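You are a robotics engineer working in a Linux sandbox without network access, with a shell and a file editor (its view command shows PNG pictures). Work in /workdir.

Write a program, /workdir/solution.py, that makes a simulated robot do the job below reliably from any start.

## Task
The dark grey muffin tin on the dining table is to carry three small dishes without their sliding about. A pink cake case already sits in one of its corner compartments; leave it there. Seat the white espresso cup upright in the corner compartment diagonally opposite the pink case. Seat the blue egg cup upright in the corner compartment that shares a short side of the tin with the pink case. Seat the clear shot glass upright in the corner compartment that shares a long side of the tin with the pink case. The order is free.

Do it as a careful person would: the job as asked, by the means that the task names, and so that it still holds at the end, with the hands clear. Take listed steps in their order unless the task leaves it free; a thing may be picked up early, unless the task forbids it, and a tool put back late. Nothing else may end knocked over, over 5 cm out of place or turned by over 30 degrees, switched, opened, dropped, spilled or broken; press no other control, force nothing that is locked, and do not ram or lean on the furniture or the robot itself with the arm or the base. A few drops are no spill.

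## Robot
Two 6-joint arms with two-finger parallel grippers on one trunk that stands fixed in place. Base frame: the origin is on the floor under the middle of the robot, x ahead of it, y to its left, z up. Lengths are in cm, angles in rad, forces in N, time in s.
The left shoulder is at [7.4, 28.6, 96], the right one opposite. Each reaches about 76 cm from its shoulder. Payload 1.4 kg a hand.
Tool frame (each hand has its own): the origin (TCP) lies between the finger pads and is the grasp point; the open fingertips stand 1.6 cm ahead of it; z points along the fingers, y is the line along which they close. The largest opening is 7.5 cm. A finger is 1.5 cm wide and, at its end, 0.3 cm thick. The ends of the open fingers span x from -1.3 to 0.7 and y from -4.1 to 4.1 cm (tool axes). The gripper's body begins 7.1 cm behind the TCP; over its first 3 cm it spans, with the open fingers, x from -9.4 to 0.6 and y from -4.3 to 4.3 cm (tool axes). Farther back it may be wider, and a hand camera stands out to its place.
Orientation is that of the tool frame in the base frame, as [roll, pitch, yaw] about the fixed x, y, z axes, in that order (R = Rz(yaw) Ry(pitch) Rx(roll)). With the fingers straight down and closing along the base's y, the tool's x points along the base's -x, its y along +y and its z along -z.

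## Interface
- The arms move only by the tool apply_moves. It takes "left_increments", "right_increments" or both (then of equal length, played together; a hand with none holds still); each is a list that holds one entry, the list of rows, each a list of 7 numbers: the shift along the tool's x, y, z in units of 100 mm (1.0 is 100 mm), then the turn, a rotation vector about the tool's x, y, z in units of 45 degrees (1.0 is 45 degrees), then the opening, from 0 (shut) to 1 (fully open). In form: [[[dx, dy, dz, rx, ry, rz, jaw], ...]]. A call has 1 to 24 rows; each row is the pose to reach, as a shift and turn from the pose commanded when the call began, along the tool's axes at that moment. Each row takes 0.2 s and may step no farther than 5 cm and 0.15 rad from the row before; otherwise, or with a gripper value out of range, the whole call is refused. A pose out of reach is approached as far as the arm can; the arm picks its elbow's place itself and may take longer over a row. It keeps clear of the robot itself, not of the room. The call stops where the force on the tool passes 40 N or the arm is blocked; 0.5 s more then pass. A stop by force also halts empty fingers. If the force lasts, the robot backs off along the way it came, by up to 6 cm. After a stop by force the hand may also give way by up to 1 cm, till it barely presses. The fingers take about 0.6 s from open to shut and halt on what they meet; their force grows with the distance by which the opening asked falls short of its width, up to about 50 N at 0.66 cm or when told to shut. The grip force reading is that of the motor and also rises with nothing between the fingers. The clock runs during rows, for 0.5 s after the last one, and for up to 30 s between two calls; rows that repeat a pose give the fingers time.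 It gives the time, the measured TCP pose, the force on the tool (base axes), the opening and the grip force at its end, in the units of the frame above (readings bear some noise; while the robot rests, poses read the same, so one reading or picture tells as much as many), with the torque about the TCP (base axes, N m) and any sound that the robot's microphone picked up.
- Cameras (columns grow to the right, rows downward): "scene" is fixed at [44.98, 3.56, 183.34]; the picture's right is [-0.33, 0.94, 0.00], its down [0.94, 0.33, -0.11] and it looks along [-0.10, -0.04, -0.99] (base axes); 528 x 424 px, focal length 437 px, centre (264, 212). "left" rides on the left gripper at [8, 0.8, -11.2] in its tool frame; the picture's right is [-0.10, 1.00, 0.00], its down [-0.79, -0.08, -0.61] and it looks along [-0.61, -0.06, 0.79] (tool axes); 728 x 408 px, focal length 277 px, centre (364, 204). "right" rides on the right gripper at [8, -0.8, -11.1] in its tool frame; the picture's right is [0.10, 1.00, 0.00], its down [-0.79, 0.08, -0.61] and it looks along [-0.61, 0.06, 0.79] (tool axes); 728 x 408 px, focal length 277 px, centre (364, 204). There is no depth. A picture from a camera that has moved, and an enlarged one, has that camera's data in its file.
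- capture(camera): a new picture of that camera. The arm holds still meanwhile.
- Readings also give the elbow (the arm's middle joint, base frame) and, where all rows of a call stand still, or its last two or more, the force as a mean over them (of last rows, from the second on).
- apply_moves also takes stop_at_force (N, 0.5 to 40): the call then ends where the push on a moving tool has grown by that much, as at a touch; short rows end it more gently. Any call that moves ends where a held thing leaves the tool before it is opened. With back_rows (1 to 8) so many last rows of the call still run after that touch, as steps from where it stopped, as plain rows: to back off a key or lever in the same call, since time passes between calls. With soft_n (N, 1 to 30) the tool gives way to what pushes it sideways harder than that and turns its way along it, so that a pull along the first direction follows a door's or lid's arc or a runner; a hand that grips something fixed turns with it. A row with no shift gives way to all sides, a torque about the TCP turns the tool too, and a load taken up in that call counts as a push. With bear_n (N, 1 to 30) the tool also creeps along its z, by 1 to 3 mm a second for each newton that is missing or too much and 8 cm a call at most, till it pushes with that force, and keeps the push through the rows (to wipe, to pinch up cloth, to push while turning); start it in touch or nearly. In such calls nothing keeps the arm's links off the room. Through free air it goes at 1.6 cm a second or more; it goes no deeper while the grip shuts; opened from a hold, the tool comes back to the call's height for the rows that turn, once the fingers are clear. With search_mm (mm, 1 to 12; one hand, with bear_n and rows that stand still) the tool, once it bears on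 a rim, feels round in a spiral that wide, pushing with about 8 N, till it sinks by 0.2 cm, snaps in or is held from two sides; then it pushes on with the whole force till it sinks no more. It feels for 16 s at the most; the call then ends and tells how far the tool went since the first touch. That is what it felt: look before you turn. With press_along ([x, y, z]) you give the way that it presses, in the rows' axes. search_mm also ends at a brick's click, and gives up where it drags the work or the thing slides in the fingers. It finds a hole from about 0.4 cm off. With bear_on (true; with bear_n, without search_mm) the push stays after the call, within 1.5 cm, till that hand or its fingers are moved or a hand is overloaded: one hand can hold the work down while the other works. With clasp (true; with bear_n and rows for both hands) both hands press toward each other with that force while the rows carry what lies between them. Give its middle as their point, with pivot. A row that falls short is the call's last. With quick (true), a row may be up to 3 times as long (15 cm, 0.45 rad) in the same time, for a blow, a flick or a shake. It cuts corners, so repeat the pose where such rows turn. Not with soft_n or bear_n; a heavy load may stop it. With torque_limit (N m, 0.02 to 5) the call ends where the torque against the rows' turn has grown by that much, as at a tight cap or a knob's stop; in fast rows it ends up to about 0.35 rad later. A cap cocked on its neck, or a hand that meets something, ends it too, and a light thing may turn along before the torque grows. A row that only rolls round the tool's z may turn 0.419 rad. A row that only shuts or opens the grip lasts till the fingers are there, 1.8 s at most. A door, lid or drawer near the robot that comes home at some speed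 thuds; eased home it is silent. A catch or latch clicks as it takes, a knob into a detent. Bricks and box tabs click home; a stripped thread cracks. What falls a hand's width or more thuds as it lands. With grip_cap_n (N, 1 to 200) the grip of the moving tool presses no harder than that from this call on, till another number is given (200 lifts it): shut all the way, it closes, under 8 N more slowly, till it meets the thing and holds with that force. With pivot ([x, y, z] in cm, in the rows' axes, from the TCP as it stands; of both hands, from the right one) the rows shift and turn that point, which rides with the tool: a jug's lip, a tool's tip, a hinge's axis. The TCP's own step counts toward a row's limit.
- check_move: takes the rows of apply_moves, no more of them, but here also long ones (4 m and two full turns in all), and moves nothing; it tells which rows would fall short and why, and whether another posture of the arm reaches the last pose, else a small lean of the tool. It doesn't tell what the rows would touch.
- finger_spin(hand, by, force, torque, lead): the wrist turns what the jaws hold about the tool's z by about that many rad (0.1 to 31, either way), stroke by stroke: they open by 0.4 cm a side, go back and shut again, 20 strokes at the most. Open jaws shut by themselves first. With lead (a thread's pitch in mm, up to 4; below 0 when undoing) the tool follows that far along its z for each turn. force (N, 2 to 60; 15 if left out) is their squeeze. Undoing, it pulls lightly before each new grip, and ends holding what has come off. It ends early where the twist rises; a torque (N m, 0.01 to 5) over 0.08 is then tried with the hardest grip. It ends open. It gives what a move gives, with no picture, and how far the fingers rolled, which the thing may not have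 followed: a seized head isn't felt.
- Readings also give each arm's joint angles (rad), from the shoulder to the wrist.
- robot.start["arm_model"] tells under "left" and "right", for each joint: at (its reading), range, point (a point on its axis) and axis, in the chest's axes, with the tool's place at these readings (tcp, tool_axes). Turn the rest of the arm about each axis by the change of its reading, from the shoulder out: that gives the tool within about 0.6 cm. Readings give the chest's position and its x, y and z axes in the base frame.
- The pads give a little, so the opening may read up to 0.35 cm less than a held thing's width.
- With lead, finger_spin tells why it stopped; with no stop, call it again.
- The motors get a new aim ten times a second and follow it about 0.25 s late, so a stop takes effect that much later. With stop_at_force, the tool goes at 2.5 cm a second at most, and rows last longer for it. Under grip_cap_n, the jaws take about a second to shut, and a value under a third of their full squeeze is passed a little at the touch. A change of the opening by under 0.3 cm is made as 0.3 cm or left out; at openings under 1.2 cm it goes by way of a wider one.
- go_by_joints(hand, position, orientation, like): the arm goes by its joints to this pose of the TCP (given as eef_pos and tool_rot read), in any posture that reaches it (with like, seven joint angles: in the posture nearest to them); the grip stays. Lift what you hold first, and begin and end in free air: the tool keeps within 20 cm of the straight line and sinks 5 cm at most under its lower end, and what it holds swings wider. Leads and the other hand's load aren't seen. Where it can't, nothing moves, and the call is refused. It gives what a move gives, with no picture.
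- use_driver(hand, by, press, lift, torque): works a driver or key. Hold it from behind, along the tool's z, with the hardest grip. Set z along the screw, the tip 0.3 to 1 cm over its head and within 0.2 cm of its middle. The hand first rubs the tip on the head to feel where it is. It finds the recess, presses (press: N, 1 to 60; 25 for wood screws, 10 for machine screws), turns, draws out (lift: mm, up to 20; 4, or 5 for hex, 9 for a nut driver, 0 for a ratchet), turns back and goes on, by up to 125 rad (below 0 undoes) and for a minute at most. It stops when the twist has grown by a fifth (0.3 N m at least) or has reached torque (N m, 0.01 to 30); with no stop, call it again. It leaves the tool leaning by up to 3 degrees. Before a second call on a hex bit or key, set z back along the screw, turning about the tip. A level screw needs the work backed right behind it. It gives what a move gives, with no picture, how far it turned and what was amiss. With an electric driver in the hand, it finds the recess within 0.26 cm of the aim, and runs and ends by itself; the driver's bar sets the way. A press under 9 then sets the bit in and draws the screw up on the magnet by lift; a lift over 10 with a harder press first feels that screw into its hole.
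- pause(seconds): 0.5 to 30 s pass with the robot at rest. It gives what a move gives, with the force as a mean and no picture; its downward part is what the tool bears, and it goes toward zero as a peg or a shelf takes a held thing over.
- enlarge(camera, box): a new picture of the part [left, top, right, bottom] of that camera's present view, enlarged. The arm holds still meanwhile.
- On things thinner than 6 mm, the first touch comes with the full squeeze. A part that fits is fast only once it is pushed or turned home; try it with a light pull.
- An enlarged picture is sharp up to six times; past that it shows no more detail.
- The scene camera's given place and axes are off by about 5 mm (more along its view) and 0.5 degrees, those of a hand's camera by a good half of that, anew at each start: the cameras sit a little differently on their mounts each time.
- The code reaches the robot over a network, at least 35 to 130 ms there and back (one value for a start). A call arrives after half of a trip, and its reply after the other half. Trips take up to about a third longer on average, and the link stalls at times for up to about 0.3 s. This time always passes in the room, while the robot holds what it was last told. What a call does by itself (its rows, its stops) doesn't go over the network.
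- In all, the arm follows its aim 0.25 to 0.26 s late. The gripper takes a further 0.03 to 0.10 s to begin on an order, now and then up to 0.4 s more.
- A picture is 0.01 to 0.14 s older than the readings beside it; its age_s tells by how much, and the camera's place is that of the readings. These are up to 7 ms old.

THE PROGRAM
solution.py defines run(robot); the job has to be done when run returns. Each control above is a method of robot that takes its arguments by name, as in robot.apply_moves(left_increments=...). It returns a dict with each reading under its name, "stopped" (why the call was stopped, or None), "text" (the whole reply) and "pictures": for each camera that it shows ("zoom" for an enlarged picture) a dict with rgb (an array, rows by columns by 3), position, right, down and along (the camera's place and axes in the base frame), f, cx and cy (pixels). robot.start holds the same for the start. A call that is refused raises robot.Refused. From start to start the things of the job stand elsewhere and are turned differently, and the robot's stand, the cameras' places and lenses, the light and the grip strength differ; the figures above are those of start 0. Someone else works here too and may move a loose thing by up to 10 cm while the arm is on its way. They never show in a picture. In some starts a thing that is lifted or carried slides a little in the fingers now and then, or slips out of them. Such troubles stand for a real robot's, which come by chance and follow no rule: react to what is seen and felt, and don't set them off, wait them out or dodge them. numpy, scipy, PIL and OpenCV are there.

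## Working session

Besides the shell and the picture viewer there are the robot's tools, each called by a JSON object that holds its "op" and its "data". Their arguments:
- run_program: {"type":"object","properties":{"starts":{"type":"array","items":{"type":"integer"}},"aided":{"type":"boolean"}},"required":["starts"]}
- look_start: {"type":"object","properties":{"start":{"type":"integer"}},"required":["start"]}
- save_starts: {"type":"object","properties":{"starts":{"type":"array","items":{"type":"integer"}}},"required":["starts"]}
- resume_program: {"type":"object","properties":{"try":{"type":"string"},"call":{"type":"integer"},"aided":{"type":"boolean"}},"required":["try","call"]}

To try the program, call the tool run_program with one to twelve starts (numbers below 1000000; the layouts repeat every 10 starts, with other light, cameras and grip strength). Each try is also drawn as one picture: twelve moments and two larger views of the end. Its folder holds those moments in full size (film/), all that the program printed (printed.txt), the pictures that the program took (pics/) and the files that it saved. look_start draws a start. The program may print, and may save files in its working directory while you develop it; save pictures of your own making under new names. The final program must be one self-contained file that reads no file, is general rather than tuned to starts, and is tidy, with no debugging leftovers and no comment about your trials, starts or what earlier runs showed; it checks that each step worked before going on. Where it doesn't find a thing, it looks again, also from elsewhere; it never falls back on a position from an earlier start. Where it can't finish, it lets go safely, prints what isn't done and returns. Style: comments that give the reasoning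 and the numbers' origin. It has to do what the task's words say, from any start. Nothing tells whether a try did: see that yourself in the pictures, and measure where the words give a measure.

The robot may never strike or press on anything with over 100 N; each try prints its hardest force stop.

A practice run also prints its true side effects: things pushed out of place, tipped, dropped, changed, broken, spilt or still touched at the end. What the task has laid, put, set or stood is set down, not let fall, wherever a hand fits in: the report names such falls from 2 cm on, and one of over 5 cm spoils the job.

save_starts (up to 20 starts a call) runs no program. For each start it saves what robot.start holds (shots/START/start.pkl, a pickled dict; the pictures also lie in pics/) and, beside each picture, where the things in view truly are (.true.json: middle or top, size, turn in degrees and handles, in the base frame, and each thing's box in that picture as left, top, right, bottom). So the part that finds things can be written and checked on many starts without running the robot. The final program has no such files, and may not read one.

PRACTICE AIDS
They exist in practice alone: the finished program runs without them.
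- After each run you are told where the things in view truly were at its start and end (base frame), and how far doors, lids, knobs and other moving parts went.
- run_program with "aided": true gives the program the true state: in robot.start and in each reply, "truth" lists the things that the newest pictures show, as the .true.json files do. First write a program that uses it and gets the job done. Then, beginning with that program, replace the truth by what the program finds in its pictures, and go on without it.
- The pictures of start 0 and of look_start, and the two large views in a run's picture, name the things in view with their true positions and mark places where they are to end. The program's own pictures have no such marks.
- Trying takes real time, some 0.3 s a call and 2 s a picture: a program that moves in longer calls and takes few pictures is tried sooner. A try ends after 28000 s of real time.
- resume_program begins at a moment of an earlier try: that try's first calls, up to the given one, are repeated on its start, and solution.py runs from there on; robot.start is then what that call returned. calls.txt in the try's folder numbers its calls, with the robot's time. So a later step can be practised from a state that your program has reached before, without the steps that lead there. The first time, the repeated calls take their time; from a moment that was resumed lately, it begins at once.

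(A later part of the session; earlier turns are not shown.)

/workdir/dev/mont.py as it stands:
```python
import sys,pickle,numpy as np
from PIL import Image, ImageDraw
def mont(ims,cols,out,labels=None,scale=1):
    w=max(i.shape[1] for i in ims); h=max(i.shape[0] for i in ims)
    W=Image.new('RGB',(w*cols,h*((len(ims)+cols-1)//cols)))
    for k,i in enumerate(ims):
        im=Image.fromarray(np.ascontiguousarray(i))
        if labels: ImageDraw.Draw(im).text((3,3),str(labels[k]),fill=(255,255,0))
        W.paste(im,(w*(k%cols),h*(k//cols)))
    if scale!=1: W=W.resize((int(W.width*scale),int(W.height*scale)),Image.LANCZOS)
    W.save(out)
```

View /workdir/v/a.png

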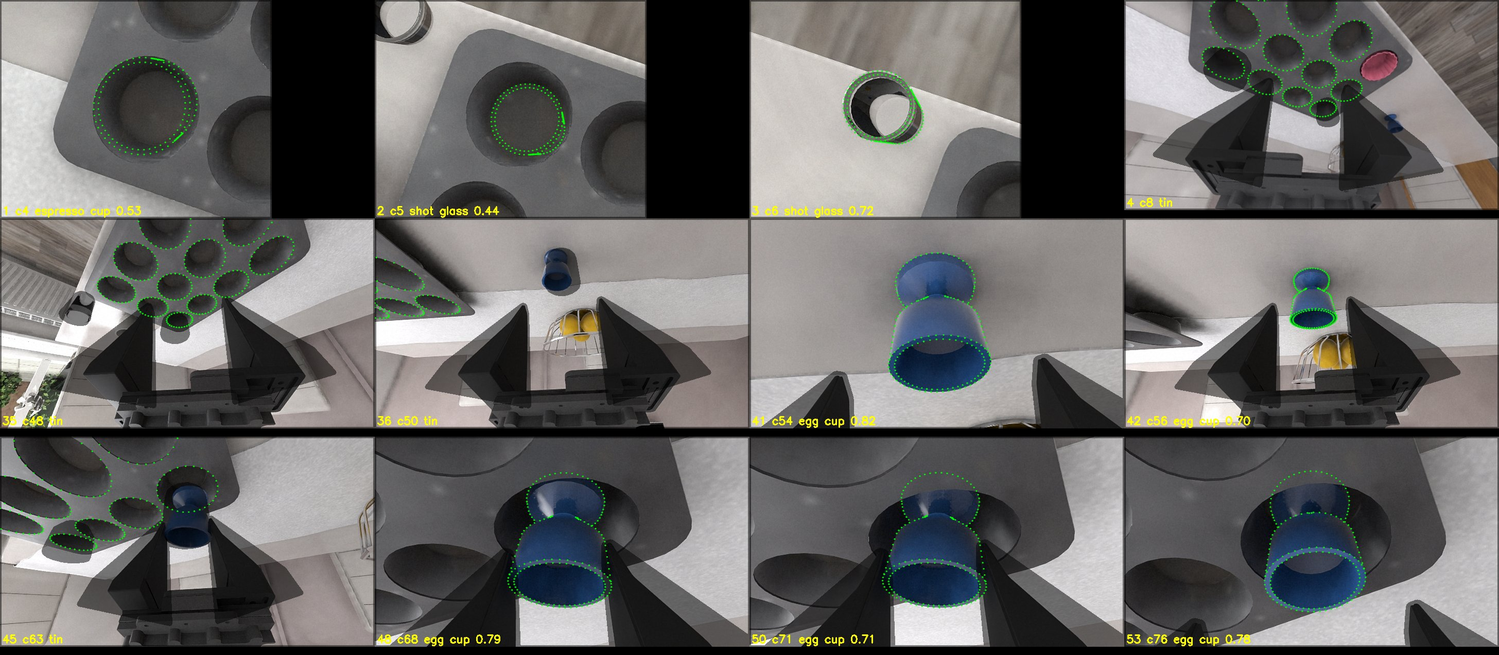

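```bash
cd /workdir; ls; ls dev dev/parts; wc -l dev/parts/*; cat dev/build.sh; cat dev/parts/10_head.py; cat dev/parts/20_vision.py
```

```text
__pycache__
dev
pics
runs
shots
solution.py
start0
v
dev:
base0.py
build.sh
dbg.py
kin.py
lib.py
mont.py
obs.pkl
parts
pr.sh
t1.py
t2.py
t3.py
t4.py
t5.py
t6.py
t7.py
vis0.py

dev/parts:
10_head.py
20_vision.py
30_scene.py
40_arm.py
50_job.py
90_debug.py
   86 dev/parts/10_head.py
  272 dev/parts/20_vision.py
   87 dev/parts/30_scene.py
  244 dev/parts/40_arm.py
  149 dev/parts/50_job.py
   39 dev/parts/90_debug.py
  877 total
#!/bin/bash
# dev build: with debug lines. "final": strip them.
cd /workdir
if [ "$1" = final ]; then cat dev/parts/[1-8]*.py | grep -v '#DBG' > solution.py
else cat dev/parts/*.py > solution.py; fi
cat dev/parts/*.py > dev/lib.py
python3 -m py_compile solution.py && wc -l solution.py
"""Seat an espresso cup, a shot glass and an egg cup in three corners of a muffin tin.

The overhead camera tells roughly where things are. The arms' readings are off by degrees and
by up to a centimetre, so all fine work is steered by the hand's camera: known shapes are fitted
to the edges in its pictures. The fingertips tell where that camera sits on the hand, the tin's
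compartments tell how the hand lies in the room, and a dish's outline tells where the dish is.
Lengths are in cm, angles in rad, and places in the base frame unless said otherwise.
"""
import copy
from dataclasses import dataclass

import cv2
import numpy as np
from scipy.ndimage import map_coordinates
from scipy.spatial.transform import Rotation

UP = np.array([0.0, 0.0, 1.0])
DEG = np.pi / 180

# The furniture and the tin. The compartments' radius is measured in hand camera pictures.
TABLE_Z = 76.0
TIN_TOP_Z = TABLE_Z + 3.35
TIN_FLOOR_Z = TABLE_Z + 0.45
TIN_HALF = np.array([17.5, 13.25])      # half of the long and of the short side
WELL_PITCH = np.array([8.0, 8.3])       # along the long and the short side
WELL_RADIUS = 3.49
WELLS = [(i, j) for i in (-1.5, -0.5, 0.5, 1.5) for j in (-1, 0, 1)]    # in pitches
PINK_WELL = (1.5, 1)                    # the tin's axes are chosen to point at the pink case


@dataclass(frozen=True)
class Dish:
    """A dish as a solid of revolution, measured in enlarged pictures."""
    name: str
    profile: tuple      # (radius, height) from the foot up to the rim
    bore: float         # inner radius of the rim
    bite: float         # how far below the rim the fingertips reach
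    well: tuple         # the compartment that it belongs in

    @property
    def radius(self):
        return self.profile[-1][0]

    @property
    def height(self):
        return self.profile[-1][1]


CUP = Dish("espresso cup", ((1.8, 0), (2.8, 1.5), (3.08, 5.5)), 2.78, 1.6, (-1.5, -1))
GLASS = Dish("shot glass", ((1.7, 0), (2.28, 5.5)), 2.05, 1.9, (-1.5, 1))
EGG_CUP = Dish("egg cup", ((1.98, 0), (1.88, 0.4), (0.75, 1.2), (0.9, 1.45), (2.0, 2.6),
                           (2.27, 4.8)), 2.01, 1.5, (1.5, -1))
DISHES = (CUP, GLASS, EGG_CUP)

# Outline of one fully open finger as its camera sees it (tool frame): along the outer side to
# the tip and back along the inner side. Mean of fits to pictures with many camera mounts.
FINGER_OUTLINE = np.array([(0.75, 5.19, -3.3), (0.70, 4.41, -1.31), (0.52, 4.03, 1.67),
                           (0.53, 3.75, 1.52), (-0.52, 3.75, 1.53), (-1.97, 3.75, -0.11)])
FULL_GAP = 7.5


def turn(rotvec):
    return Rotation.from_rotvec(rotvec).as_matrix()


def rotvec_of(matrix):
    return Rotation.from_matrix(matrix).as_rotvec()


def unit(v):
    return v / (np.linalg.norm(v, axis=-1, keepdims=True) + 1e-12)


def norm(v):
    return float(np.linalg.norm(v))


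def heading(angle):
    return np.stack([np.cos(angle), np.sin(angle), np.zeros_like(angle)], -1)


def lean_of(axis):
    """Angle between a direction and the vertical."""
    return float(np.arccos(np.clip(axis[2], -1, 1)))


# ------------------------------------------------------------------ pictures and edge fitting

class View:
    """A picture with its camera's place and axes (columns: right, down, along)."""

    def __init__(self, picture):
        self.rgb = picture["rgb"]
        self.place = np.array(picture["position"], float)
        axes = np.array([picture["right"], picture["down"], picture["along"]], float).T
        self.axes = Rotation.from_matrix(axes).as_matrix()
        self.f = picture["f"]
        self.centre = np.array([picture["cx"], picture["cy"]]) - 0.5    # pixel middles count
        self.size = np.array(self.rgb.shape[1::-1])
        # In logarithms an edge is as strong in dim light as in bright; the 15 damps dark grain.
        self.log = cv2.GaussianBlur(np.log(self.rgb.astype(np.float32) + 15), (0, 0), 0.9)
        self.free = np.zeros(self.rgb.shape[:2], np.uint8)      # where edges may be trusted
        self.free[3:-3, 3:-3] = 1
        self._fields = {}

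    def project(self, points):
        d = (points - self.place) @ self.axes
        return d[..., :2] / np.maximum(d[..., 2:], 1e-3) * self.f + self.centre

    def on_plane(self, pixel, z):
        ray = self.axes @ np.append((np.asarray(pixel) - self.centre) / self.f, 1)
        return self.place + ray * (z - self.place[2]) / ray[2]

    def scale(self, point):
        """Pixels per cm at a point."""
        return self.f / ((point - self.place) @ self.axes[:, 2])

    def hide(self, points, margin):
        """Blank out what a convex body with these points covers, and a margin in pixels."""
        hull = cv2.convexHull(np.clip(self.project(points), -5000, 5000).astype(np.int32))
        cv2.fillConvexPoly(self.free, hull, 0)
        cv2.polylines(self.free, [hull], True, 0, 2 * margin + 1)
        self._fields = {}

    def pick(self, image, pixels):
        at = np.clip(np.rint(pixels), 0, self.size - 1).astype(np.intp)
        return image[at[..., 1], at[..., 0]]

    def shows(self, points):
        return self.pick(self.free, self.project(points)) > 0

    def colour(self, points):
        """Logarithms of red, green and blue at these points."""
        return self.pick(self.log, self.project(points))

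    def normals(self, points, tangents):
        along = self.project(points + 0.01 * tangents) - self.project(points)
        return unit(along[..., ::-1] * (1, -1))

    def field(self, blur):
        """Thinned edges as doubled-angle vectors, spread by `blur` pixels.

        Doubling the angle makes light-to-dark and dark-to-light alike, and lets grain and
        texture cancel out. Faint edges count nearly as much as strong ones: a white cup on a
        light table must not lose against the tin beside it.
        """
        if not self._fields:
            gx, gy = (cv2.Sobel(self.log, -1, *order) / 8 for order in ((1, 0), (0, 1)))
            cos2, sin2 = (gx * gx - gy * gy).mean(2), (2 * gx * gy).mean(2)
            power = np.hypot(cos2, sin2)
            angle = np.arctan2(sin2, cos2) / 2
            dx, dy = (np.int16(2e4 * np.sqrt(power) * f(angle)) for f in (np.cos, np.sin))
            thin = cv2.Canny(dx, dy, 60, 120, L2gradient=True) > 0
            weight = thin * self.free / (power + 0.008 ** 2)    # half weight at 0.8 % a pixel
            self._fields[0] = np.dstack([cos2 * weight, sin2 * weight]).astype(np.float32)
        if blur not in self._fields:
            spread = cv2.GaussianBlur(self._fields[0], (0, 0), blur) * (2.5 * blur)
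            self._fields[blur] = spread / np.maximum(np.linalg.norm(spread, axis=2), 1)[..., None]
        return self._fields[blur]

    def support(self, points, normals, blur):
        """For each point, about 1 if an edge with that normal runs through it, else about 0."""
        seen = self.pick(self.field(blur), self.project(points))
        nx, ny = normals[..., 0], normals[..., 1]
        return seen[..., 0] * (nx * nx - ny * ny) + seen[..., 1] * (2 * nx * ny)

    def edge_offsets(self, pixels, normals, reach):
        """How far along its normal each pixel is from an edge, and that edge's contrast."""
        steps = np.arange(-reach - 1, reach + 1.01, 0.5)
        side = normals[:, ::-1] * (1, -1)
        at = (pixels[:, None, None] + steps[:, None, None] * normals[:, None, None]
              + np.array([-1.5, 0, 1.5])[:, None] * side[:, None, None])
        cut = np.stack([map_coordinates(self.log[..., c], [at[..., 1], at[..., 0]], order=1,
                                        mode="nearest").mean(2) for c in range(3)], -1)
        slope = np.sqrt(((cut[:, 2:] - cut[:, :-2]) ** 2).mean(2))
        before, here, after = slope[:, :-2], slope[:, 1:-1], slope[:, 2:]
        steps = steps[2:-2]
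        merit = ((here >= before) & (here > after)) * np.sqrt(here) * np.exp(-(steps / reach) ** 2)
        row, best = np.arange(len(pixels)), merit.argmax(1)
        a, b, c = before[row, best], here[row, best], after[row, best]
        vertex = np.clip((a - c) / (2 * (a - 2 * b + c) - 1e-9), -0.5, 0.5)
        return steps[best] + 0.5 * vertex, b * (merit[row, best] > 0)


@dataclass
class Fit:
    """A rigid motion about a pivot that brings a contour onto the edges of a picture."""
    pivot: np.ndarray
    motion: np.ndarray          # rotation vector, then shift
    score: float = 0.0          # share of the visible contour that lies on an edge
    count: int = 0              # visible contour points

    @property
    def rotation(self):
        return turn(self.motion[:3])

    def apply(self, points):
        return (points - self.pivot) @ self.rotation.T + self.pivot + self.motion[3:]

    def undo(self, points):
        return (points - self.pivot - self.motion[3:]) @ self.rotation + self.pivot


def fit_contour(view, contour, pivot, spread, blurs=(5, 3, 3, 2, 2, 1.3, 1.3), tries=4000):
    """Find the motion that lays a body's contour on the picture's edges.

    contour(eye) gives points and tangents of the unmoved body as seen from `eye`. spread holds
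    the standard deviations expected of the six numbers of the motion. A random search that
    narrows down on its best guesses comes first, as nearest-edge steps alone would catch on
    the wrong one of two close edges.
    """
    spread = np.array(spread, float)
    rng = np.random.default_rng(0)
    fit = Fit(np.array(pivot, float), np.zeros(6))
    guesses = rng.normal(size=(tries, 6)) * spread
    for blur in blurs:
        points, tangents = contour(fit.undo(view.place))
        normals = view.normals(fit.apply(points), tangents @ fit.rotation.T)
        count = max(view.shows(fit.apply(points)).sum(), 20)
        moved = (points - pivot) @ turn(guesses[:, :3]).transpose(0, 2, 1)
        moved += pivot + guesses[:, None, 3:]
        merit = view.support(moved, normals, blur).sum(1) / count
        merit -= 0.004 * ((guesses / spread) ** 2).sum(1)
        best = guesses[np.argsort(-merit)[:30]]
        fit.motion = best[0]
        # Breed from the best, with steps as wide and as slanted as they lie apart.
        a, b, c = (best[rng.integers(len(best), size=600)] for _ in range(3))
        guesses = np.vstack([best, a + 0.6 * (b - c) + 0.02 * spread * rng.normal(size=(600, 6))])
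    return refine_contour(view, contour, fit, spread)


def refine_contour(view, contour, fit, spread):
    """Pull a fit onto the nearest edges, to a fraction of a pixel, and score it."""
    for reach in (3, 2.5, 2, 2, 2, 2):
        points, tangents = contour(fit.undo(view.place))
        shown = view.shows(fit.apply(points))
        points, tangents = points[shown], tangents[shown] @ fit.rotation.T
        if len(points) < 12:
            return Fit(fit.pivot, fit.motion)
        pixels = view.project(fit.apply(points))
        normals = view.normals(fit.apply(points), tangents)
        offset, contrast = view.edge_offsets(pixels, normals, reach)
        nudged = [view.project(Fit(fit.pivot, fit.motion + 1e-4 * e).apply(points))
                  for e in np.eye(6)]
        slopes = np.stack([((p - pixels) * normals).sum(1) / 1e-4 for p in nudged], 1)
        # Faint and far edges count less. Neighbours err alike, so each is worth only 1 pixel.
        weight = contrast ** 2 / (contrast ** 2 + 0.01 ** 2) / (1 + (3 * offset / reach) ** 2)
        fit.motion = fit.motion + np.linalg.solve(
            slopes.T @ (weight[:, None] * slopes) + np.diag(spread ** -2.0),
            slopes.T @ (weight * offset) - fit.motion / spread ** 2)
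    fit.score = float(view.support(fit.apply(points), normals, 1.3).mean())
    fit.count = len(points)
    return fit


# ------------------------------------------------------------------------------------ shapes

def ring(radius, count):
    """Points and tangents of a level circle round the origin."""
    angles = np.arange(count) * 2 * np.pi / count
    return radius * heading(angles), heading(angles + np.pi / 2)


def segment(a, b, count):
    share = (np.arange(count)[:, None] + 0.5) / count
    return a + share * (b - a), np.tile(unit(b - a), (count, 1))


def joined(parts):
    return tuple(np.concatenate(column) for column in zip(*parts))


def finger_contour(_eye):
    return joined(segment(a * side, b * side, count)
                  for side in ((1, 1, 1), (1, -1, 1))
                  for a, b, count in zip(FINGER_OUTLINE, FINGER_OUTLINE[1:], (6, 10, 2, 8, 8)))


@dataclass
class Tin:
    centre: np.ndarray          # of its top
    axes: np.ndarray            # rows: along the long and the short side, toward the pink case

    def well(self, index):
        return self.centre + (WELL_PITCH * index) @ self.axes

    def rims(self, wells):
        points, tangents = ring(WELL_RADIUS, 28)
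        return joined((points + self.well(index), tangents) for index in wells)

    def outline(self):
        """The four sides, less the rounded corners."""
        ends = [((s, -0.8), (s, 0.8)) for s in (-1, 1)] + [((-0.85, s), (0.85, s)) for s in (-1, 1)]
        return joined(segment(*(self.centre + (TIN_HALF * end) @ self.axes for end in pair), 20)
                      for pair in ends)

    def distance(self, points):
        """How far points are outside the tin, seen from above; below 0 inside."""
        beyond = np.abs((points - self.centre) @ self.axes.T) - TIN_HALF
        return np.linalg.norm(np.maximum(beyond, 0), axis=-1) + np.minimum(beyond.max(-1), 0)


@dataclass
class Pose:
    """Where a dish is: the middle of its rim, and its axis from the foot to the rim."""
    dish: Dish
    rim: np.ndarray
    axis: np.ndarray

    @property
    def foot(self):
        return self.rim - self.dish.height * self.axis

    def frame(self):
        across = unit(np.cross(self.axis, (0.6, 0.8, 0) if abs(self.axis[2]) > 0.7 else UP))
        return np.stack([across, np.cross(self.axis, across), self.axis], 1)

    def moved(self, fit):
        return Pose(self.dish, fit.apply(self.rim), fit.rotation @ self.axis)

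    def hull(self):
        points = [ring(r, 16)[0] + h * UP for r, h in self.dish.profile]
        return np.concatenate(points) @ self.frame().T + self.foot

    def contour(self, eye):
        """The rim's two circles and the silhouette, as far as they are seen from `eye`."""
        frame = self.frame()
        eye = (eye - self.foot) @ frame
        radii, heights = np.array(self.dish.profile).T
        flare = np.diff(radii) / np.diff(heights)
        # Each band of the wall is a cone. It faces the eye where the eye's offset along the
        # radius exceeds the radius that the cone would have at the eye's height.
        at_eye = radii[:-1] + flare * (eye[2] - heights[:-1])
        outward, tangents = ring(1.0, 48)
        facing = np.vstack([np.full(48, eye[2] < 0), outward @ eye > at_eye[:, None],
                            np.full(48, eye[2] > heights[-1])])
        parts = []
        for k, (r, h) in enumerate(self.dish.profile):
            edge = facing[k] != facing[k + 1] if k < len(flare) else facing[k] | facing[k + 1]
            parts.append((r * outward[edge] + h * UP, tangents[edge]))
        for k in np.flatnonzero(np.abs(at_eye) < norm(eye[:2])):
            count = int(np.ceil(3 * (heights[k + 1] - heights[k])))
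            for side in (-1, 1):
                out = heading(np.arctan2(eye[1], eye[0])
                              + side * np.arccos(at_eye[k] / norm(eye[:2])))
                parts.append(segment(radii[k] * out + heights[k] * UP,
                                     radii[k + 1] * out + heights[k + 1] * UP, count))
        points, along = joined(parts)
        ray = points[:, None] + np.linspace(0.3, 7, 24)[:, None] * unit(eye - points)[:, None]
        wall = np.interp(ray[..., 2], heights, radii, left=0, right=0)
        clear = (np.linalg.norm(ray[..., :2], axis=2) > wall - 0.03).all(1)
        parts = [(points[clear], along[clear])]
        if eye[2] > heights[-1]:
            parts.append((self.dish.bore * outward + heights[-1] * UP, tangents))
        points, along = joined(parts)
        return points @ frame.T + self.foot, along @ frame.T
```

```bash
cd /workdir; cat dev/parts/30_scene.py; cat dev/parts/40_arm.py
```

```text
# -------------------------------------------------------------------- the overhead camera

GRID_STEP = 0.3     # about a pixel of the overhead camera
GRID = np.stack(np.meshgrid(np.arange(20, 85, GRID_STEP), np.arange(-62, 62, GRID_STEP),
                            indexing="ij"), -1)     # all of the table that the arms can reach


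def at_height(xy, z):
    return np.concatenate([xy[..., :2], np.full(xy.shape[:-1] + (1,), float(z))], -1)


def circle_map(view, radius, z):
    """For each grid place, how well a level circle there lies on edges of the picture."""
    centres = at_height(GRID, z)
    points, tangents = ring(radius, 24)
    normals = view.normals(points + centres.mean((0, 1)), tangents)
    return np.mean([view.support(centres + p, n, 1.3) for p, n in zip(points, normals)], 0)


def peaks(scores, count, apart):
    """Grid indices of the best scores, `apart` cm from each other at least."""
    scores = scores.copy()
    for _ in range(count):
        index = np.unravel_index(scores.argmax(), scores.shape)
        yield index
        scores[np.linalg.norm(GRID - GRID[index], axis=2) < apart] = -np.inf


def pink_share(view, centre):
    """Share of a compartment's opening that is pink: red beats green there by 60 % or more,
    and on nothing else in the room by over 35 %."""
    seen = view.colour(np.concatenate([ring(r, 16)[0] for r in (1.0, 1.8, 2.6)]) + centre)
    return float(np.mean(seen[:, 0] - seen[:, 1] > 0.45))


def find_tin(view):
    """The tin, from its lattice of twelve circles, and the pink case. None if not seen.

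    The tin's size in the picture also tells how high the camera truly is; view is set right.
    """
    circles = circle_map(view, WELL_RADIUS, TIN_TOP_Z).astype(np.float32)
    yaws = np.arange(0, 180, 3) * DEG
    lattices = np.zeros((len(yaws),) + circles.shape, np.float32)
    for lattice, yaw in zip(lattices, yaws):
        for dx, dy, _ in (WELL_PITCH * WELLS) @ heading(yaw + np.array([0, np.pi / 2])) / GRID_STEP:
            lattice += cv2.warpAffine(circles, np.array([[1, 0, -dy], [0, 1, -dx]]),
                                      circles.shape[::-1])
    found = []
    for index in peaks(lattices.max(0), 3, 4.0):    # a lattice also fits one pitch aside
        yaw = yaws[lattices[:, index[0], index[1]].argmax()]
        tin = Tin(at_height(GRID[index], TIN_TOP_Z), heading(yaw + np.array([0, np.pi / 2])))
        contour = joined([tin.rims(WELLS), tin.outline()])
        fit = fit_contour(view, lambda _eye: contour, tin.centre,
                          (1e-4, 1e-4, 0.02, 0.4, 0.4, 1.5), blurs=(2, 1.3), tries=600)
        found.append((fit.score, fit, tin))
    score, fit, tin = max(found, key=lambda entry: entry[0])
    if score < 0.4:
        return None
    tin = Tin(at_height(fit.apply(tin.centre), TIN_TOP_Z), unit(at_height(tin.axes @ fit.rotation.T, 0)))
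    view.place = view.place - fit.motion[5] * UP
    flips = [Tin(tin.centre, tin.axes * [[a], [b]]) for a in (1, -1) for b in (1, -1)]
    tin = max(flips, key=lambda flip: pink_share(view, flip.well(PINK_WELL)))
    return tin if pink_share(view, tin.well(PINK_WELL)) > 0.4 else None


def blue_share(view, pose):
    """Share of a dish's outline that is blue: blue beats red there by 40 % or more."""
    inside = 0.75 * (pose.hull() - pose.rim) + pose.rim
    seen = view.colour(inside[view.shows(inside)])
    return float(np.mean(seen[:, 2] - seen[:, 0] > 0.35)) if len(seen) else 0.0


def standing(dish, xy, floor=TABLE_Z):
    return Pose(dish, at_height(np.asarray(xy), floor + dish.height), UP)


def standing_candidates(view, tin, dish, others):
    """Places on the table where the dish's rim might be, the likeliest first."""
    z = TABLE_Z + dish.height
    scores = circle_map(view, dish.radius, z) + circle_map(view, dish.bore, z)
    scores[tin.distance(at_height(GRID, 0)) < 1] = -np.inf
    for other in others:
        scores[np.linalg.norm(GRID - other.rim[:2], axis=2) < 3] = -np.inf
    poses = [standing(dish, GRID[index]) for index in peaks(scores, 6, 2.0)]
    return [pose for pose in poses if (blue_share(view, pose) > 0.4) == (dish is EGG_CUP)]


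# ------------------------------------------------------------------------------------ the arms

class Trouble(Exception):
    """A step did not work; the table has to be looked at afresh."""


JOINTS = [0, 1, 3, 4, 5, 6]     # the third of the seven readings is no joint
# How far each joint stays behind its command after a slow move, either way (measured).
FRICTION = np.array([0.0038, 0.0105, 0.0090, 0.0070, 0.0062, 0.0055])
FINGERTIP = np.array([0.0, 0.0, 1.55])      # between the ends of the pads (tool frame)
GRIP_N = 20         # some twenty times a dish's weight, and far from harming china or glass
TRAVEL, CARRY, CREEP = 3.0, 1.3, 0.7        # mean cm a row


def tool_axes(yaw, lean):
    """Fingers down, then leaned outward by `lean` toward the heading `yaw`."""
    return turn(yaw * UP) @ turn((0, -lean, 0)) @ np.diag([-1.0, 1.0, -1.0])


def enlarge(robot, camera, view, point, half):
    """An enlarged picture of `half` cm round a point, or None if that is out of view.

    It takes over the corrected camera pose of `view`, a picture from the same place."""
    middle, reach = view.project(point), half * view.scale(point)
    low, high = np.maximum(middle - reach, 0), np.minimum(middle + reach, view.size - 1)
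    if reach < 0 or (high - low).min() < 20:
        return None
    reply = robot.enlarge(camera=camera, box=[float(x) for x in (*low, *high)])
    zoom = View(reply["pictures"]["zoom"])
    zoom.place, zoom.axes = view.place, view.axes
    return zoom


class Arm:
    """One arm. `tcp` and `axes` are the hand's pose as best known: the readings, corrected by
    what its camera has seen. Goals are given in the same terms."""

    def __init__(self, robot, side):
        self.robot, self.side = robot, side
        start, model = robot.start, robot.start["arm_model"][side]
        chest, chest_axes = np.array(start["chest position"]), np.array(start["chest axes"])
        self.joint_points = np.array(model["point"])[JOINTS] @ chest_axes + chest
        self.joint_axes = unit(np.array(model["axis"])[JOINTS] @ chest_axes)
        self.model_joints = np.array(model["at"])[JOINTS]
        self.model_pose = (np.array(model["tcp"]) @ chest_axes + chest,
                           (np.array(model["tool_axes"]) @ chest_axes).T)
        self.limits = np.array(model["range"])[JOINTS].T
        self.base = self.joint_points[0]

        self.offset, self.twist = np.zeros(3), np.eye(3)    # what the readings are off by
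        self.aligned = False                                # whether those have been measured
        self.sag = np.zeros(6)          # each joint's lag that is not friction
        self.jaw = 1.0
        self.take_readings(start)
        self.command = self.reading

        view = View(start["pictures"][side])
        self.camera_place = (view.place - self.tcp) @ self.axes     # as given (tool frame)
        self.camera_axes = self.axes.T @ view.axes
        self.camera_shift, self.camera_score = np.zeros(3), 0.0     # as found from the fingers

    # -- state

    def take_readings(self, reply):
        rotation = Rotation.from_euler("xyz", reply[self.side + "_tool_rot"]).as_matrix()
        self.reading = np.array(reply[self.side + "_eef_pos"], float), rotation
        self.gap = reply[self.side + "_finger_gap"]

    @property
    def tcp(self):
        return self.reading[0] + self.offset

    @property
    def axes(self):
        return self.reading[1] @ self.twist

    def bearing(self, point):
        return float(np.arctan2(point[1] - self.base[1], point[0] - self.base[0]))

    # -- kinematics, in the terms of the readings

    def forward(self, joints):
        """The tool's place and axes at these joint angles, and the Jacobian."""
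        rotation, shift, lines = np.eye(3), np.zeros(3), []
        for point, axis, angle in zip(self.joint_points, self.joint_axes,
                                      joints - self.model_joints):
            point, axis = rotation @ point + shift, rotation @ axis
            lines.append((point, axis))
            step = turn(axis * angle)
            rotation, shift = step @ rotation, step @ (shift - point) + point
        tcp = rotation @ self.model_pose[0] + shift
        jacobian = np.array([np.append(np.cross(axis, tcp - point), axis) for point, axis in lines])
        return tcp, rotation @ self.model_pose[1], jacobian.T

    def inverse(self, tcp, axes):
        """Joint angles (elbow up) for a pose, or None if there are none within the limits."""
        joints = np.array([0.0, 0.4, 1.7, 0.6, np.pi / 2, 0.0])
        joints[0] = self.bearing(tcp) * self.joint_axes[0, 2]
        for _ in range(30):
            at, at_axes, jacobian = self.forward(joints)
            error = np.append(tcp - at, rotvec_of(axes @ at_axes.T))
            if np.abs(error).max() < 1e-4:
                return joints
            step = np.linalg.lstsq(jacobian, error, rcond=None)[0]
            joints = np.clip(joints + step / max(1, np.abs(step).max() / 0.4), *self.limits)
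        return None

    def reaches(self, tcp, axes):
        """Whether a pose leaves room for corrections. The elbow is straight at 0.24."""
        joints = self.inverse(tcp - self.offset, axes @ self.twist.T)
        return (joints is not None and joints[2] > 0.7
                and (joints > self.limits[0] + 0.1).all() and (joints < self.limits[1] - 0.1).all())

    # -- moving

    def send(self, tcp, axes, pace, **options):
        """Command a straight, eased move. Returns whether it ran to its end."""
        shift = (tcp - self.command[0]) @ self.command[1]
        swing = rotvec_of(self.command[1].T @ axes)
        # The easing's top speed is 1.57 times the mean: within a row's 5 cm and 0.15 rad.
        count = int(np.ceil(max(norm(shift), 33 * norm(swing)) / pace)) + 2
        if min(norm(shift) / 3, norm(swing) / 0.09) < 0 or max(norm(shift) / 3, norm(swing) / 0.09) > 23:
            half = self.command[0] + self.command[1] @ shift / 2, self.command[1] @ turn(swing / 2)
            return self.send(*half, pace, **options) and self.send(tcp, axes, pace, **options)
        shares = (1 - np.cos(np.linspace(0, np.pi, min(count, 24) + 1)[1:])) / 2
        rows = [[*map(float, s * shift / 10), *map(float, s * swing / (np.pi / 4)), self.jaw]
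                for s in shares]
        reply = self.robot.apply_moves(**{self.side + "_increments": [rows]}, **options)
        self.take_readings(reply)
        whole = not reply["stopped"] and "out of reach" not in reply["text"]
        self.command = (tcp, axes) if whole else self.reading
        if not whole:
            print("STOP", reply["stopped"], [l for l in reply["text"].split("\n") if "reach" in l or "sound" in l]) #DBG
        return whole

    def move(self, tcp, axes, pace=TRAVEL, within=None):
        """Go to a pose; with `within` (cm), correct until the readings are that near to it.

        Friction holds each joint back by a fixed angle, 6 mm at the tool in all, so the command
        leads the goal by that angle in the direction that the joint has to turn.
        """
        place, rotation = tcp - self.offset, axes @ self.twist.T
        goal = self.inverse(place, rotation)
        if goal is None:
            raise Trouble("a pose is out of reach")
        for _ in range(3):
            before, commanded = self.inverse(*self.reading), self.inverse(*self.command)
            if before is None or commanded is None:
                before = commanded = goal
            way = np.sign(goal - before) * (np.abs(goal - before) > 0.0015)
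            lead = np.where(way != 0, self.sag + way * FRICTION, commanded - before)
            if not self.send(*self.forward(np.clip(goal + lead, *self.limits))[:2], pace):
                raise Trouble("the arm was stopped")
            miss = norm(self.reading[0] - place)
            print(f"   move {self.side} {np.round(tcp, 1)} miss {np.round(self.reading[0] - place, 2)} gap {self.gap}") #DBG
            if within is None:
                return
            if miss > 1.5:
                raise Trouble("the arm is held up")
            after = self.inverse(*self.reading)
            if after is not None:
                self.sag = np.clip(self.sag + (way != 0) * 0.8 * (goal - after), -0.03, 0.03)
            if miss < within:
                return
            pace = CREEP

    def set_gap(self, gap):
        self.jaw = float(np.clip(gap / FULL_GAP, 0, 1))
        rows = [[0.0] * 6 + [self.jaw]] * 3
        self.take_readings(self.robot.apply_moves(**{self.side + "_increments": [rows]},
                                                  grip_cap_n=GRIP_N))

    # -- seeing

    def finger_points(self, side):
        """Corners of one finger, tip to root, at the present opening (tool frame)."""
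        root = [(0.9, 7.2, -5.6), (0.9, 7.2, -7.1), (0.9, 3.75, -7.1), (-6.5, 3.75, -5.2)]
        points = np.vstack([FINGER_OUTLINE, root]) - (0, (FULL_GAP - self.gap) / 2, 0)
        return points * (1, side, 1)

    def find_fingers(self, view):
        """Learn where the camera sits on the hand from the open fingers' outline. The picture
        with the clearest outline counts, as the dark fingers are faint in front of the tin."""
        view.place, view.axes = self.camera_place, self.camera_axes
        fit = fit_contour(view, finger_contour, FINGERTIP, (1e-4,) * 3 + (0.3,) * 3,
                          blurs=(3, 2, 1.3, 1.3), tries=2000)
        print(f"   fingers {fit.score:.2f} {np.round(-fit.motion[3:], 2)}") #DBG
        if fit.score > max(self.camera_score, 0.5):
            self.camera_shift, self.camera_score = -fit.motion[3:], fit.score

    def pose_camera(self, view):
        """Give a view its camera's corrected pose."""
        view.place = self.tcp + self.axes @ (self.camera_place + self.camera_shift)
        view.axes = self.axes @ self.camera_axes

    def hide_fingers(self, view):
        for side in (1, -1):
            view.hide(self.finger_points(side) @ self.axes.T + self.tcp, int(view.f / 90))

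    def look(self):
        view = View(self.robot.capture(camera=self.side)["pictures"][self.side])
        # The picture brings the newest readings along, in the form of its camera's pose.
        rotation = view.axes @ self.camera_axes.T
        self.reading = view.place - rotation @ self.camera_place, rotation
        if self.gap > FULL_GAP - 0.1 and self.camera_score < 0.9:
            self.find_fingers(view)
        self.pose_camera(view)
        self.hide_fingers(view)
        return view

    def look_closely(self, view, pose):
        """An enlarged picture of a dish that is expected at `pose`."""
        zoom = enlarge(self.robot, self.side, view, (pose.rim + pose.foot) / 2, 5.0)
        if zoom is not None:
            self.hide_fingers(zoom)
        return zoom

    def align(self, view, tin, dishes):
        """Correct the hand's pose, and the view's, by the compartments that the view shows."""
        clear = copy.copy(view)
        clear.free = view.free.copy()
        for pose in dishes:
            clear.hide(pose.hull(), 4)
        rims = tin.rims([index for index in WELLS if index != PINK_WELL])
        if clear.shows(rims[0]).sum() < 50:
            return False
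        # At first the hand is off by up to 6 degrees and the overhead camera by up to 2 cm.
        # After that the angles change little with posture, and the place by up to 1 cm.
        if self.aligned:
            spread, blurs = np.repeat([0.6 * DEG, 0.5], 3), (5, 3, 3, 2, 2, 1.3)
        else:
            spread, blurs = np.repeat([3.0 * DEG, 1.2], 3), (8, 8, 5, 5, 3, 3, 2, 2, 1.3)
        fit = fit_contour(clear, lambda _eye: rims, self.tcp, spread, blurs)
        print(f"   align {self.side} {fit.score:.2f} n{fit.count} rot {np.round(fit.motion[:3] / DEG, 1)} shift {np.round(fit.motion[3:], 2)}") #DBG
        show("tin", clear, fit.apply(rims[0])) #DBG
        if fit.score < 0.5 or fit.count < 50:
            return False
        tcp, axes = fit.undo(self.tcp), fit.rotation.T @ self.axes
        self.offset, self.twist = tcp - self.reading[0], self.reading[1].T @ axes
        self.aligned = True
        self.pose_camera(view)
        return True
```

```bash
cd /workdir; cat dev/parts/50_job.py; cat dev/parts/90_debug.py; cat dev/pr.sh; cat dev/dbg.py; cat dev/t7.py
```

```text
# ------------------------------------------------------------------------------------- the job

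SAFE_Z = 89.0       # a TCP this high keeps fingers and camera over everything on the table
CLEARANCE = 1.4     # under a carried dish


def fit_dish(view, pose, tilt, shift, **search):
    """The dish's pose near an expected one, and the fit's score."""
    if view is None:
        return pose, 0.0
    spread = np.append((tilt, tilt, 1e-4), np.broadcast_to(shift, 3))
    fit = fit_contour(view, pose.contour, pose.rim, spread, **search)
    found = pose.moved(fit)
    print(f"   fit {pose.dish.name} {fit.score:.2f} n{fit.count} at {np.round(found.rim, 2)} moved {np.round(fit.motion[3:], 2)} axis {np.round(found.axis[:2] / DEG, 1)}") #DBG
    show(pose.dish.name + " %.2f" % fit.score, view, found.contour(view.place)[0]) #DBG
    return found, fit.score if fit.count > 50 else 0.0


class Job:
    def __init__(self, robot):
        self.robot = robot
        self.arms = [Arm(robot, "left"), Arm(robot, "right")]
        self.tin = None
        self.poses = {}

    def others(self, dish):
        return [pose for pose in self.poses.values() if pose.dish is not dish]

    def seat_of(self, dish):
        return standing(dish, self.tin.well(dish.well), TIN_FLOOR_Z)

    def park(self, arm):
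        yaw = np.sign(arm.base[1]) * 50 * DEG
        tcp = at_height(arm.base + 27 * heading(yaw), 98)
        if norm(arm.tcp - tcp) > 3:
            if arm.tcp[2] < SAFE_Z:
                arm.move(at_height(arm.tcp - 6 * arm.axes[:, 2], SAFE_Z + 1), arm.axes)
            arm.move(tcp, tool_axes(yaw / 2, 15 * DEG))

    def survey(self):
        for arm in self.arms:
            self.park(arm)
        view = View(self.robot.capture(camera="scene")["pictures"]["scene"])
        self.tin = find_tin(view)
        print("tin", self.tin) #DBG
        self.poses = {}
        for dish in (EGG_CUP, CUP, GLASS):
            seat = self.seat_of(dish)
            for guess in [seat] + standing_candidates(view, self.tin, dish, self.others(dish))[:2]:
                zoom = enlarge(self.robot, "scene", view, guess.rim, 7)
                pose, score = fit_dish(zoom, guess, 1 * DEG, (0.5, 0.5, 0.2))
                if score > 0.45:
                    self.poses[dish] = pose
                    break

    def align(self, arm):
        yaw = arm.bearing(self.tin.centre)
        tcp = at_height(self.tin.centre - 7 * heading(yaw), 93)
        lean = next(lean for lean in np.arange(10, 50, 5) * DEG if arm.reaches(tcp, tool_axes(yaw, lean)))
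        arm.move(tcp, tool_axes(yaw, lean))
        if not arm.align(arm.look(), self.tin, self.poses.values()):
            raise Trouble("tin not seen")

    def grip_point(self, pose, axes):
        return pose.rim - pose.dish.bite * pose.axis - axes @ FINGERTIP

    def sight(self, arm, pose, tilt, shift):
        view = arm.look()
        arm.align(view, self.tin, self.others(pose.dish) + [pose])
        pose, score = fit_dish(view, pose, tilt, shift)
        pose, score = fit_dish(arm.look_closely(view, pose), pose, tilt, 0.3, blurs=(6, 4, 3, 2, 2, 1.3))
        return pose, score

    def transfer(self, dish):
        pose, seat = self.poses[dish], self.seat_of(dish)
        arm = min(self.arms, key=lambda a: max(norm(p.rim - a.base) for p in (pose, seat)))
        for other in self.arms:
            if other is not arm:
                self.park(other)
        if not arm.aligned:
            self.align(arm)
        for lean in np.arange(15, 51, 2.5) * DEG:
            axes = [tool_axes(arm.bearing(p.rim), lean) for p in (pose, seat)]
            if all(arm.reaches(self.grip_point(p, a) + up * UP, a) for p, a in zip((pose, seat), axes) for up in (0, 5.5)):
                break
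        print(dish.name, arm.side, "lean", lean / DEG) #DBG
        a = axes[0]
        arm.move(self.grip_point(pose, a) - 9 * a[:, 2], a)
        for back, shift in ((3.5, 0.9), (0, 0.4)):
            pose, score = self.sight(arm, pose, 0.5 * DEG, shift)
            if score < 0.4:
                raise Trouble("dish not seen")
            arm.move(self.grip_point(pose, a) - back * a[:, 2], a, CREEP, within=0.4 if back else 0.2)
        pose, score = self.sight(arm, pose, 0.5 * DEG, 0.3)
        print("   grip error", np.round((arm.tcp - self.grip_point(pose, a)) @ a, 2)) #DBG
        arm.set_gap(0)
        print("   gap", arm.gap) #DBG
        held = Pose(dish, (pose.rim - arm.tcp) @ arm.axes * (1, 0, 1), pose.axis @ arm.axes)

        def look_at_held(tilt, shift):
            expected = Pose(dish, arm.axes @ held.rim + arm.tcp, arm.axes @ held.axis)
            view = arm.look()
            arm.align(view, self.tin, self.others(dish) + [expected])
            expected = Pose(dish, arm.axes @ held.rim + arm.tcp, arm.axes @ held.axis)
            seen, score = fit_dish(arm.look_closely(view, expected), expected, tilt, shift, blurs=(8, 6, 4, 3, 2, 2, 1.3))
            if score > 0.35:
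                held.rim, held.axis = (seen.rim - arm.tcp) @ arm.axes, seen.axis @ arm.axes
            print("   held", np.round(held.rim, 2), np.round(held.axis, 3), "foot-seat", np.round(seen.foot - seat.foot, 2)) #DBG

        def bring(foot, a, pace, within=None):
            arm.move(foot - a @ held.foot, a, pace, within)
            if arm.gap < 2 * dish.radius - 1.2:
                raise Trouble("dish lost")

        bring(at_height(pose.foot, TIN_TOP_Z + CLEARANCE), a, CARRY)
        look_at_held(3 * DEG, 0.3)
        a = axes[1]
        bring(at_height(seat.foot, TIN_TOP_Z + CLEARANCE), a, CARRY)
        look_at_held(2 * DEG, 0.25)
        bring(seat.foot + 1.2 * UP, a, CREEP, 0.25)
        look_at_held(2 * DEG, 0.25)
        bring(seat.foot - 0.15 * UP, a, CREEP)
        look_at_held(2 * DEG, 0.25)
        arm.set_gap(2 * dish.radius + 1.3)
        arm.move(arm.tcp - 6 * arm.axes[:, 2], a, CARRY)
        arm.set_gap(FULL_GAP)
        self.poses[dish], score = self.sight(arm, seat, 3 * DEG, 0.4)
        arm.move(at_height(arm.tcp - 4 * arm.axes[:, 2], SAFE_Z + 1), a)


def run(robot):
    robot = Spy(robot) #DBG
    job = Job(robot)
    job.survey()
    for dish in DISHES:
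        for attempt in range(2):
            try:
                job.transfer(dish)
                break
            except Trouble as trouble:
                print("TROUBLE", trouble)
                for arm in job.arms:
                    if arm.jaw < 1:
                        arm.look()
                        arm.set_gap(FULL_GAP)
                job.survey()
                if dish not in job.poses:
                    break
    job.survey()


_shown = [0]
def show(tag, view, points):
    import os
    os.makedirs("dbg", exist_ok=True)
    im = view.rgb.copy()
    im[view.free == 0] //= 2
    for p in view.project(points):
        if abs(p).max() < 3000:
            cv2.circle(im, (int(p[0] * 8), int(p[1] * 8)), 8, (0, 255, 0), -1, cv2.LINE_AA, 3)
    cv2.putText(im, f"{_shown[0]} c{Spy.calls} {tag}", (4, view.size[1] - 8), 0, 0.7, (255, 255, 0), 2)
    cv2.imwrite(f"dbg/{_shown[0]:03d}.jpg", im[..., ::-1], [cv2.IMWRITE_JPEG_QUALITY, 85])
    print(f"      [dbg {_shown[0]} call {Spy.calls}]")
    _shown[0] += 1


class Spy:
    calls = 0
    def __init__(self, robot):
        self.r, self.start, self.Refused, self.last = robot, robot.start, robot.Refused, {}
        self.note(robot.start)
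    def note(self, reply):
        for t in reply.get("truth") or []:
            if "centre" in t and t["name"] in ("espresso cup", "shot glass", "egg cup", "muffin tin", "cake case"):
                now = (*t["centre"], t["tilt"])
                if self.last.get(t["name"]) != now:
                    self.last[t["name"]] = now
                    print(f"      TRUTH {t['name']} {t['centre']} tilt {t['tilt']}")
        for line in reply["text"].split("\n"):
            if "sound" in line or "heard" in line:
                print("      TEXT", line)
    def __getattr__(self, name):
        def call(**kw):
            Spy.calls += 1
            reply = getattr(self.r, name)(**kw)
            self.note(reply)
            return reply
        return call
#!/usr/bin/env python3
import sys,re,glob
s=open(glob.glob(f'/workdir/runs/{int(sys.argv[1]):03d}_*/printed.txt')[0]).read()
print(re.sub(' +',' ',re.sub(r'\n\s+\[dbg (\d+) call (\d+)\]',r' [#\1 c\2]',s)))
import sys,glob,cv2; sys.path.insert(0,'/workdir/dev')
from mont import mont
run=glob.glob(f'/workdir/runs/{int(sys.argv[1]):03d}_*')[0]; ids=[]
for a in sys.argv[2].split(','): ids+=list(range(int(a.split('-')[0]),int(a.split('-')[-1])+1))
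ims=[cv2.imread(f'{run}/dbg/{i:03d}.jpg') for i in ids]; ims=[i[...,::-1] for i in ims if i is not None]
cols=int(sys.argv[3]) if len(sys.argv)>3 else 4
mont(ims,cols,'/workdir/v/a.png',scale=min(1,1500/cols/max(i.shape[1] for i in ims)))
import sys,pickle,json,time; sys.path.insert(0,'dev')
from lib import *
for s in range(40):
    st=pickle.load(open(f'shots/{s}/start.pkl','rb')); v=View(st['pictures']['scene']); z0=v.place[2]
    T={t['name']:t for t in json.load(open(f'shots/{s}/pics/000_scene.true.json'))['things'] if 'centre' in t}
    t=time.time(); tin=find_tin(v)
    if tin is None: print(s,'none'); continue
    e=tin.centre[:2]-T['muffin tin']['centre'][:2]
    o=f"{s} {time.time()-t:.1f}s {e.round(1)} {np.degrees(np.arctan2(*tin.axes[0,:2])):.1f} dz {v.place[2]-z0:.1f} |"
    for d in DISHES:
        m=(circle_map(v,d.radius,TABLE_Z+d.height)+circle_map(v,d.bore,TABLE_Z+d.height))/2
        m[tin.distance(at_height(GRID,0))<1]=-1
        if d.name not in T: continue
        pk=list(peaks(m,8,2)); ds=[norm(GRID[i]-e-T[d.name]['centre'][:2]) for i in pk]; k=int(np.argmin(ds))
        o+=f" {d.name[:3]} #{k} d{ds[k]:.1f} s{m[pk[k]]:.2f}/{m[pk[1 if k==0 else 0]]:.2f}"
    print(o)
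```

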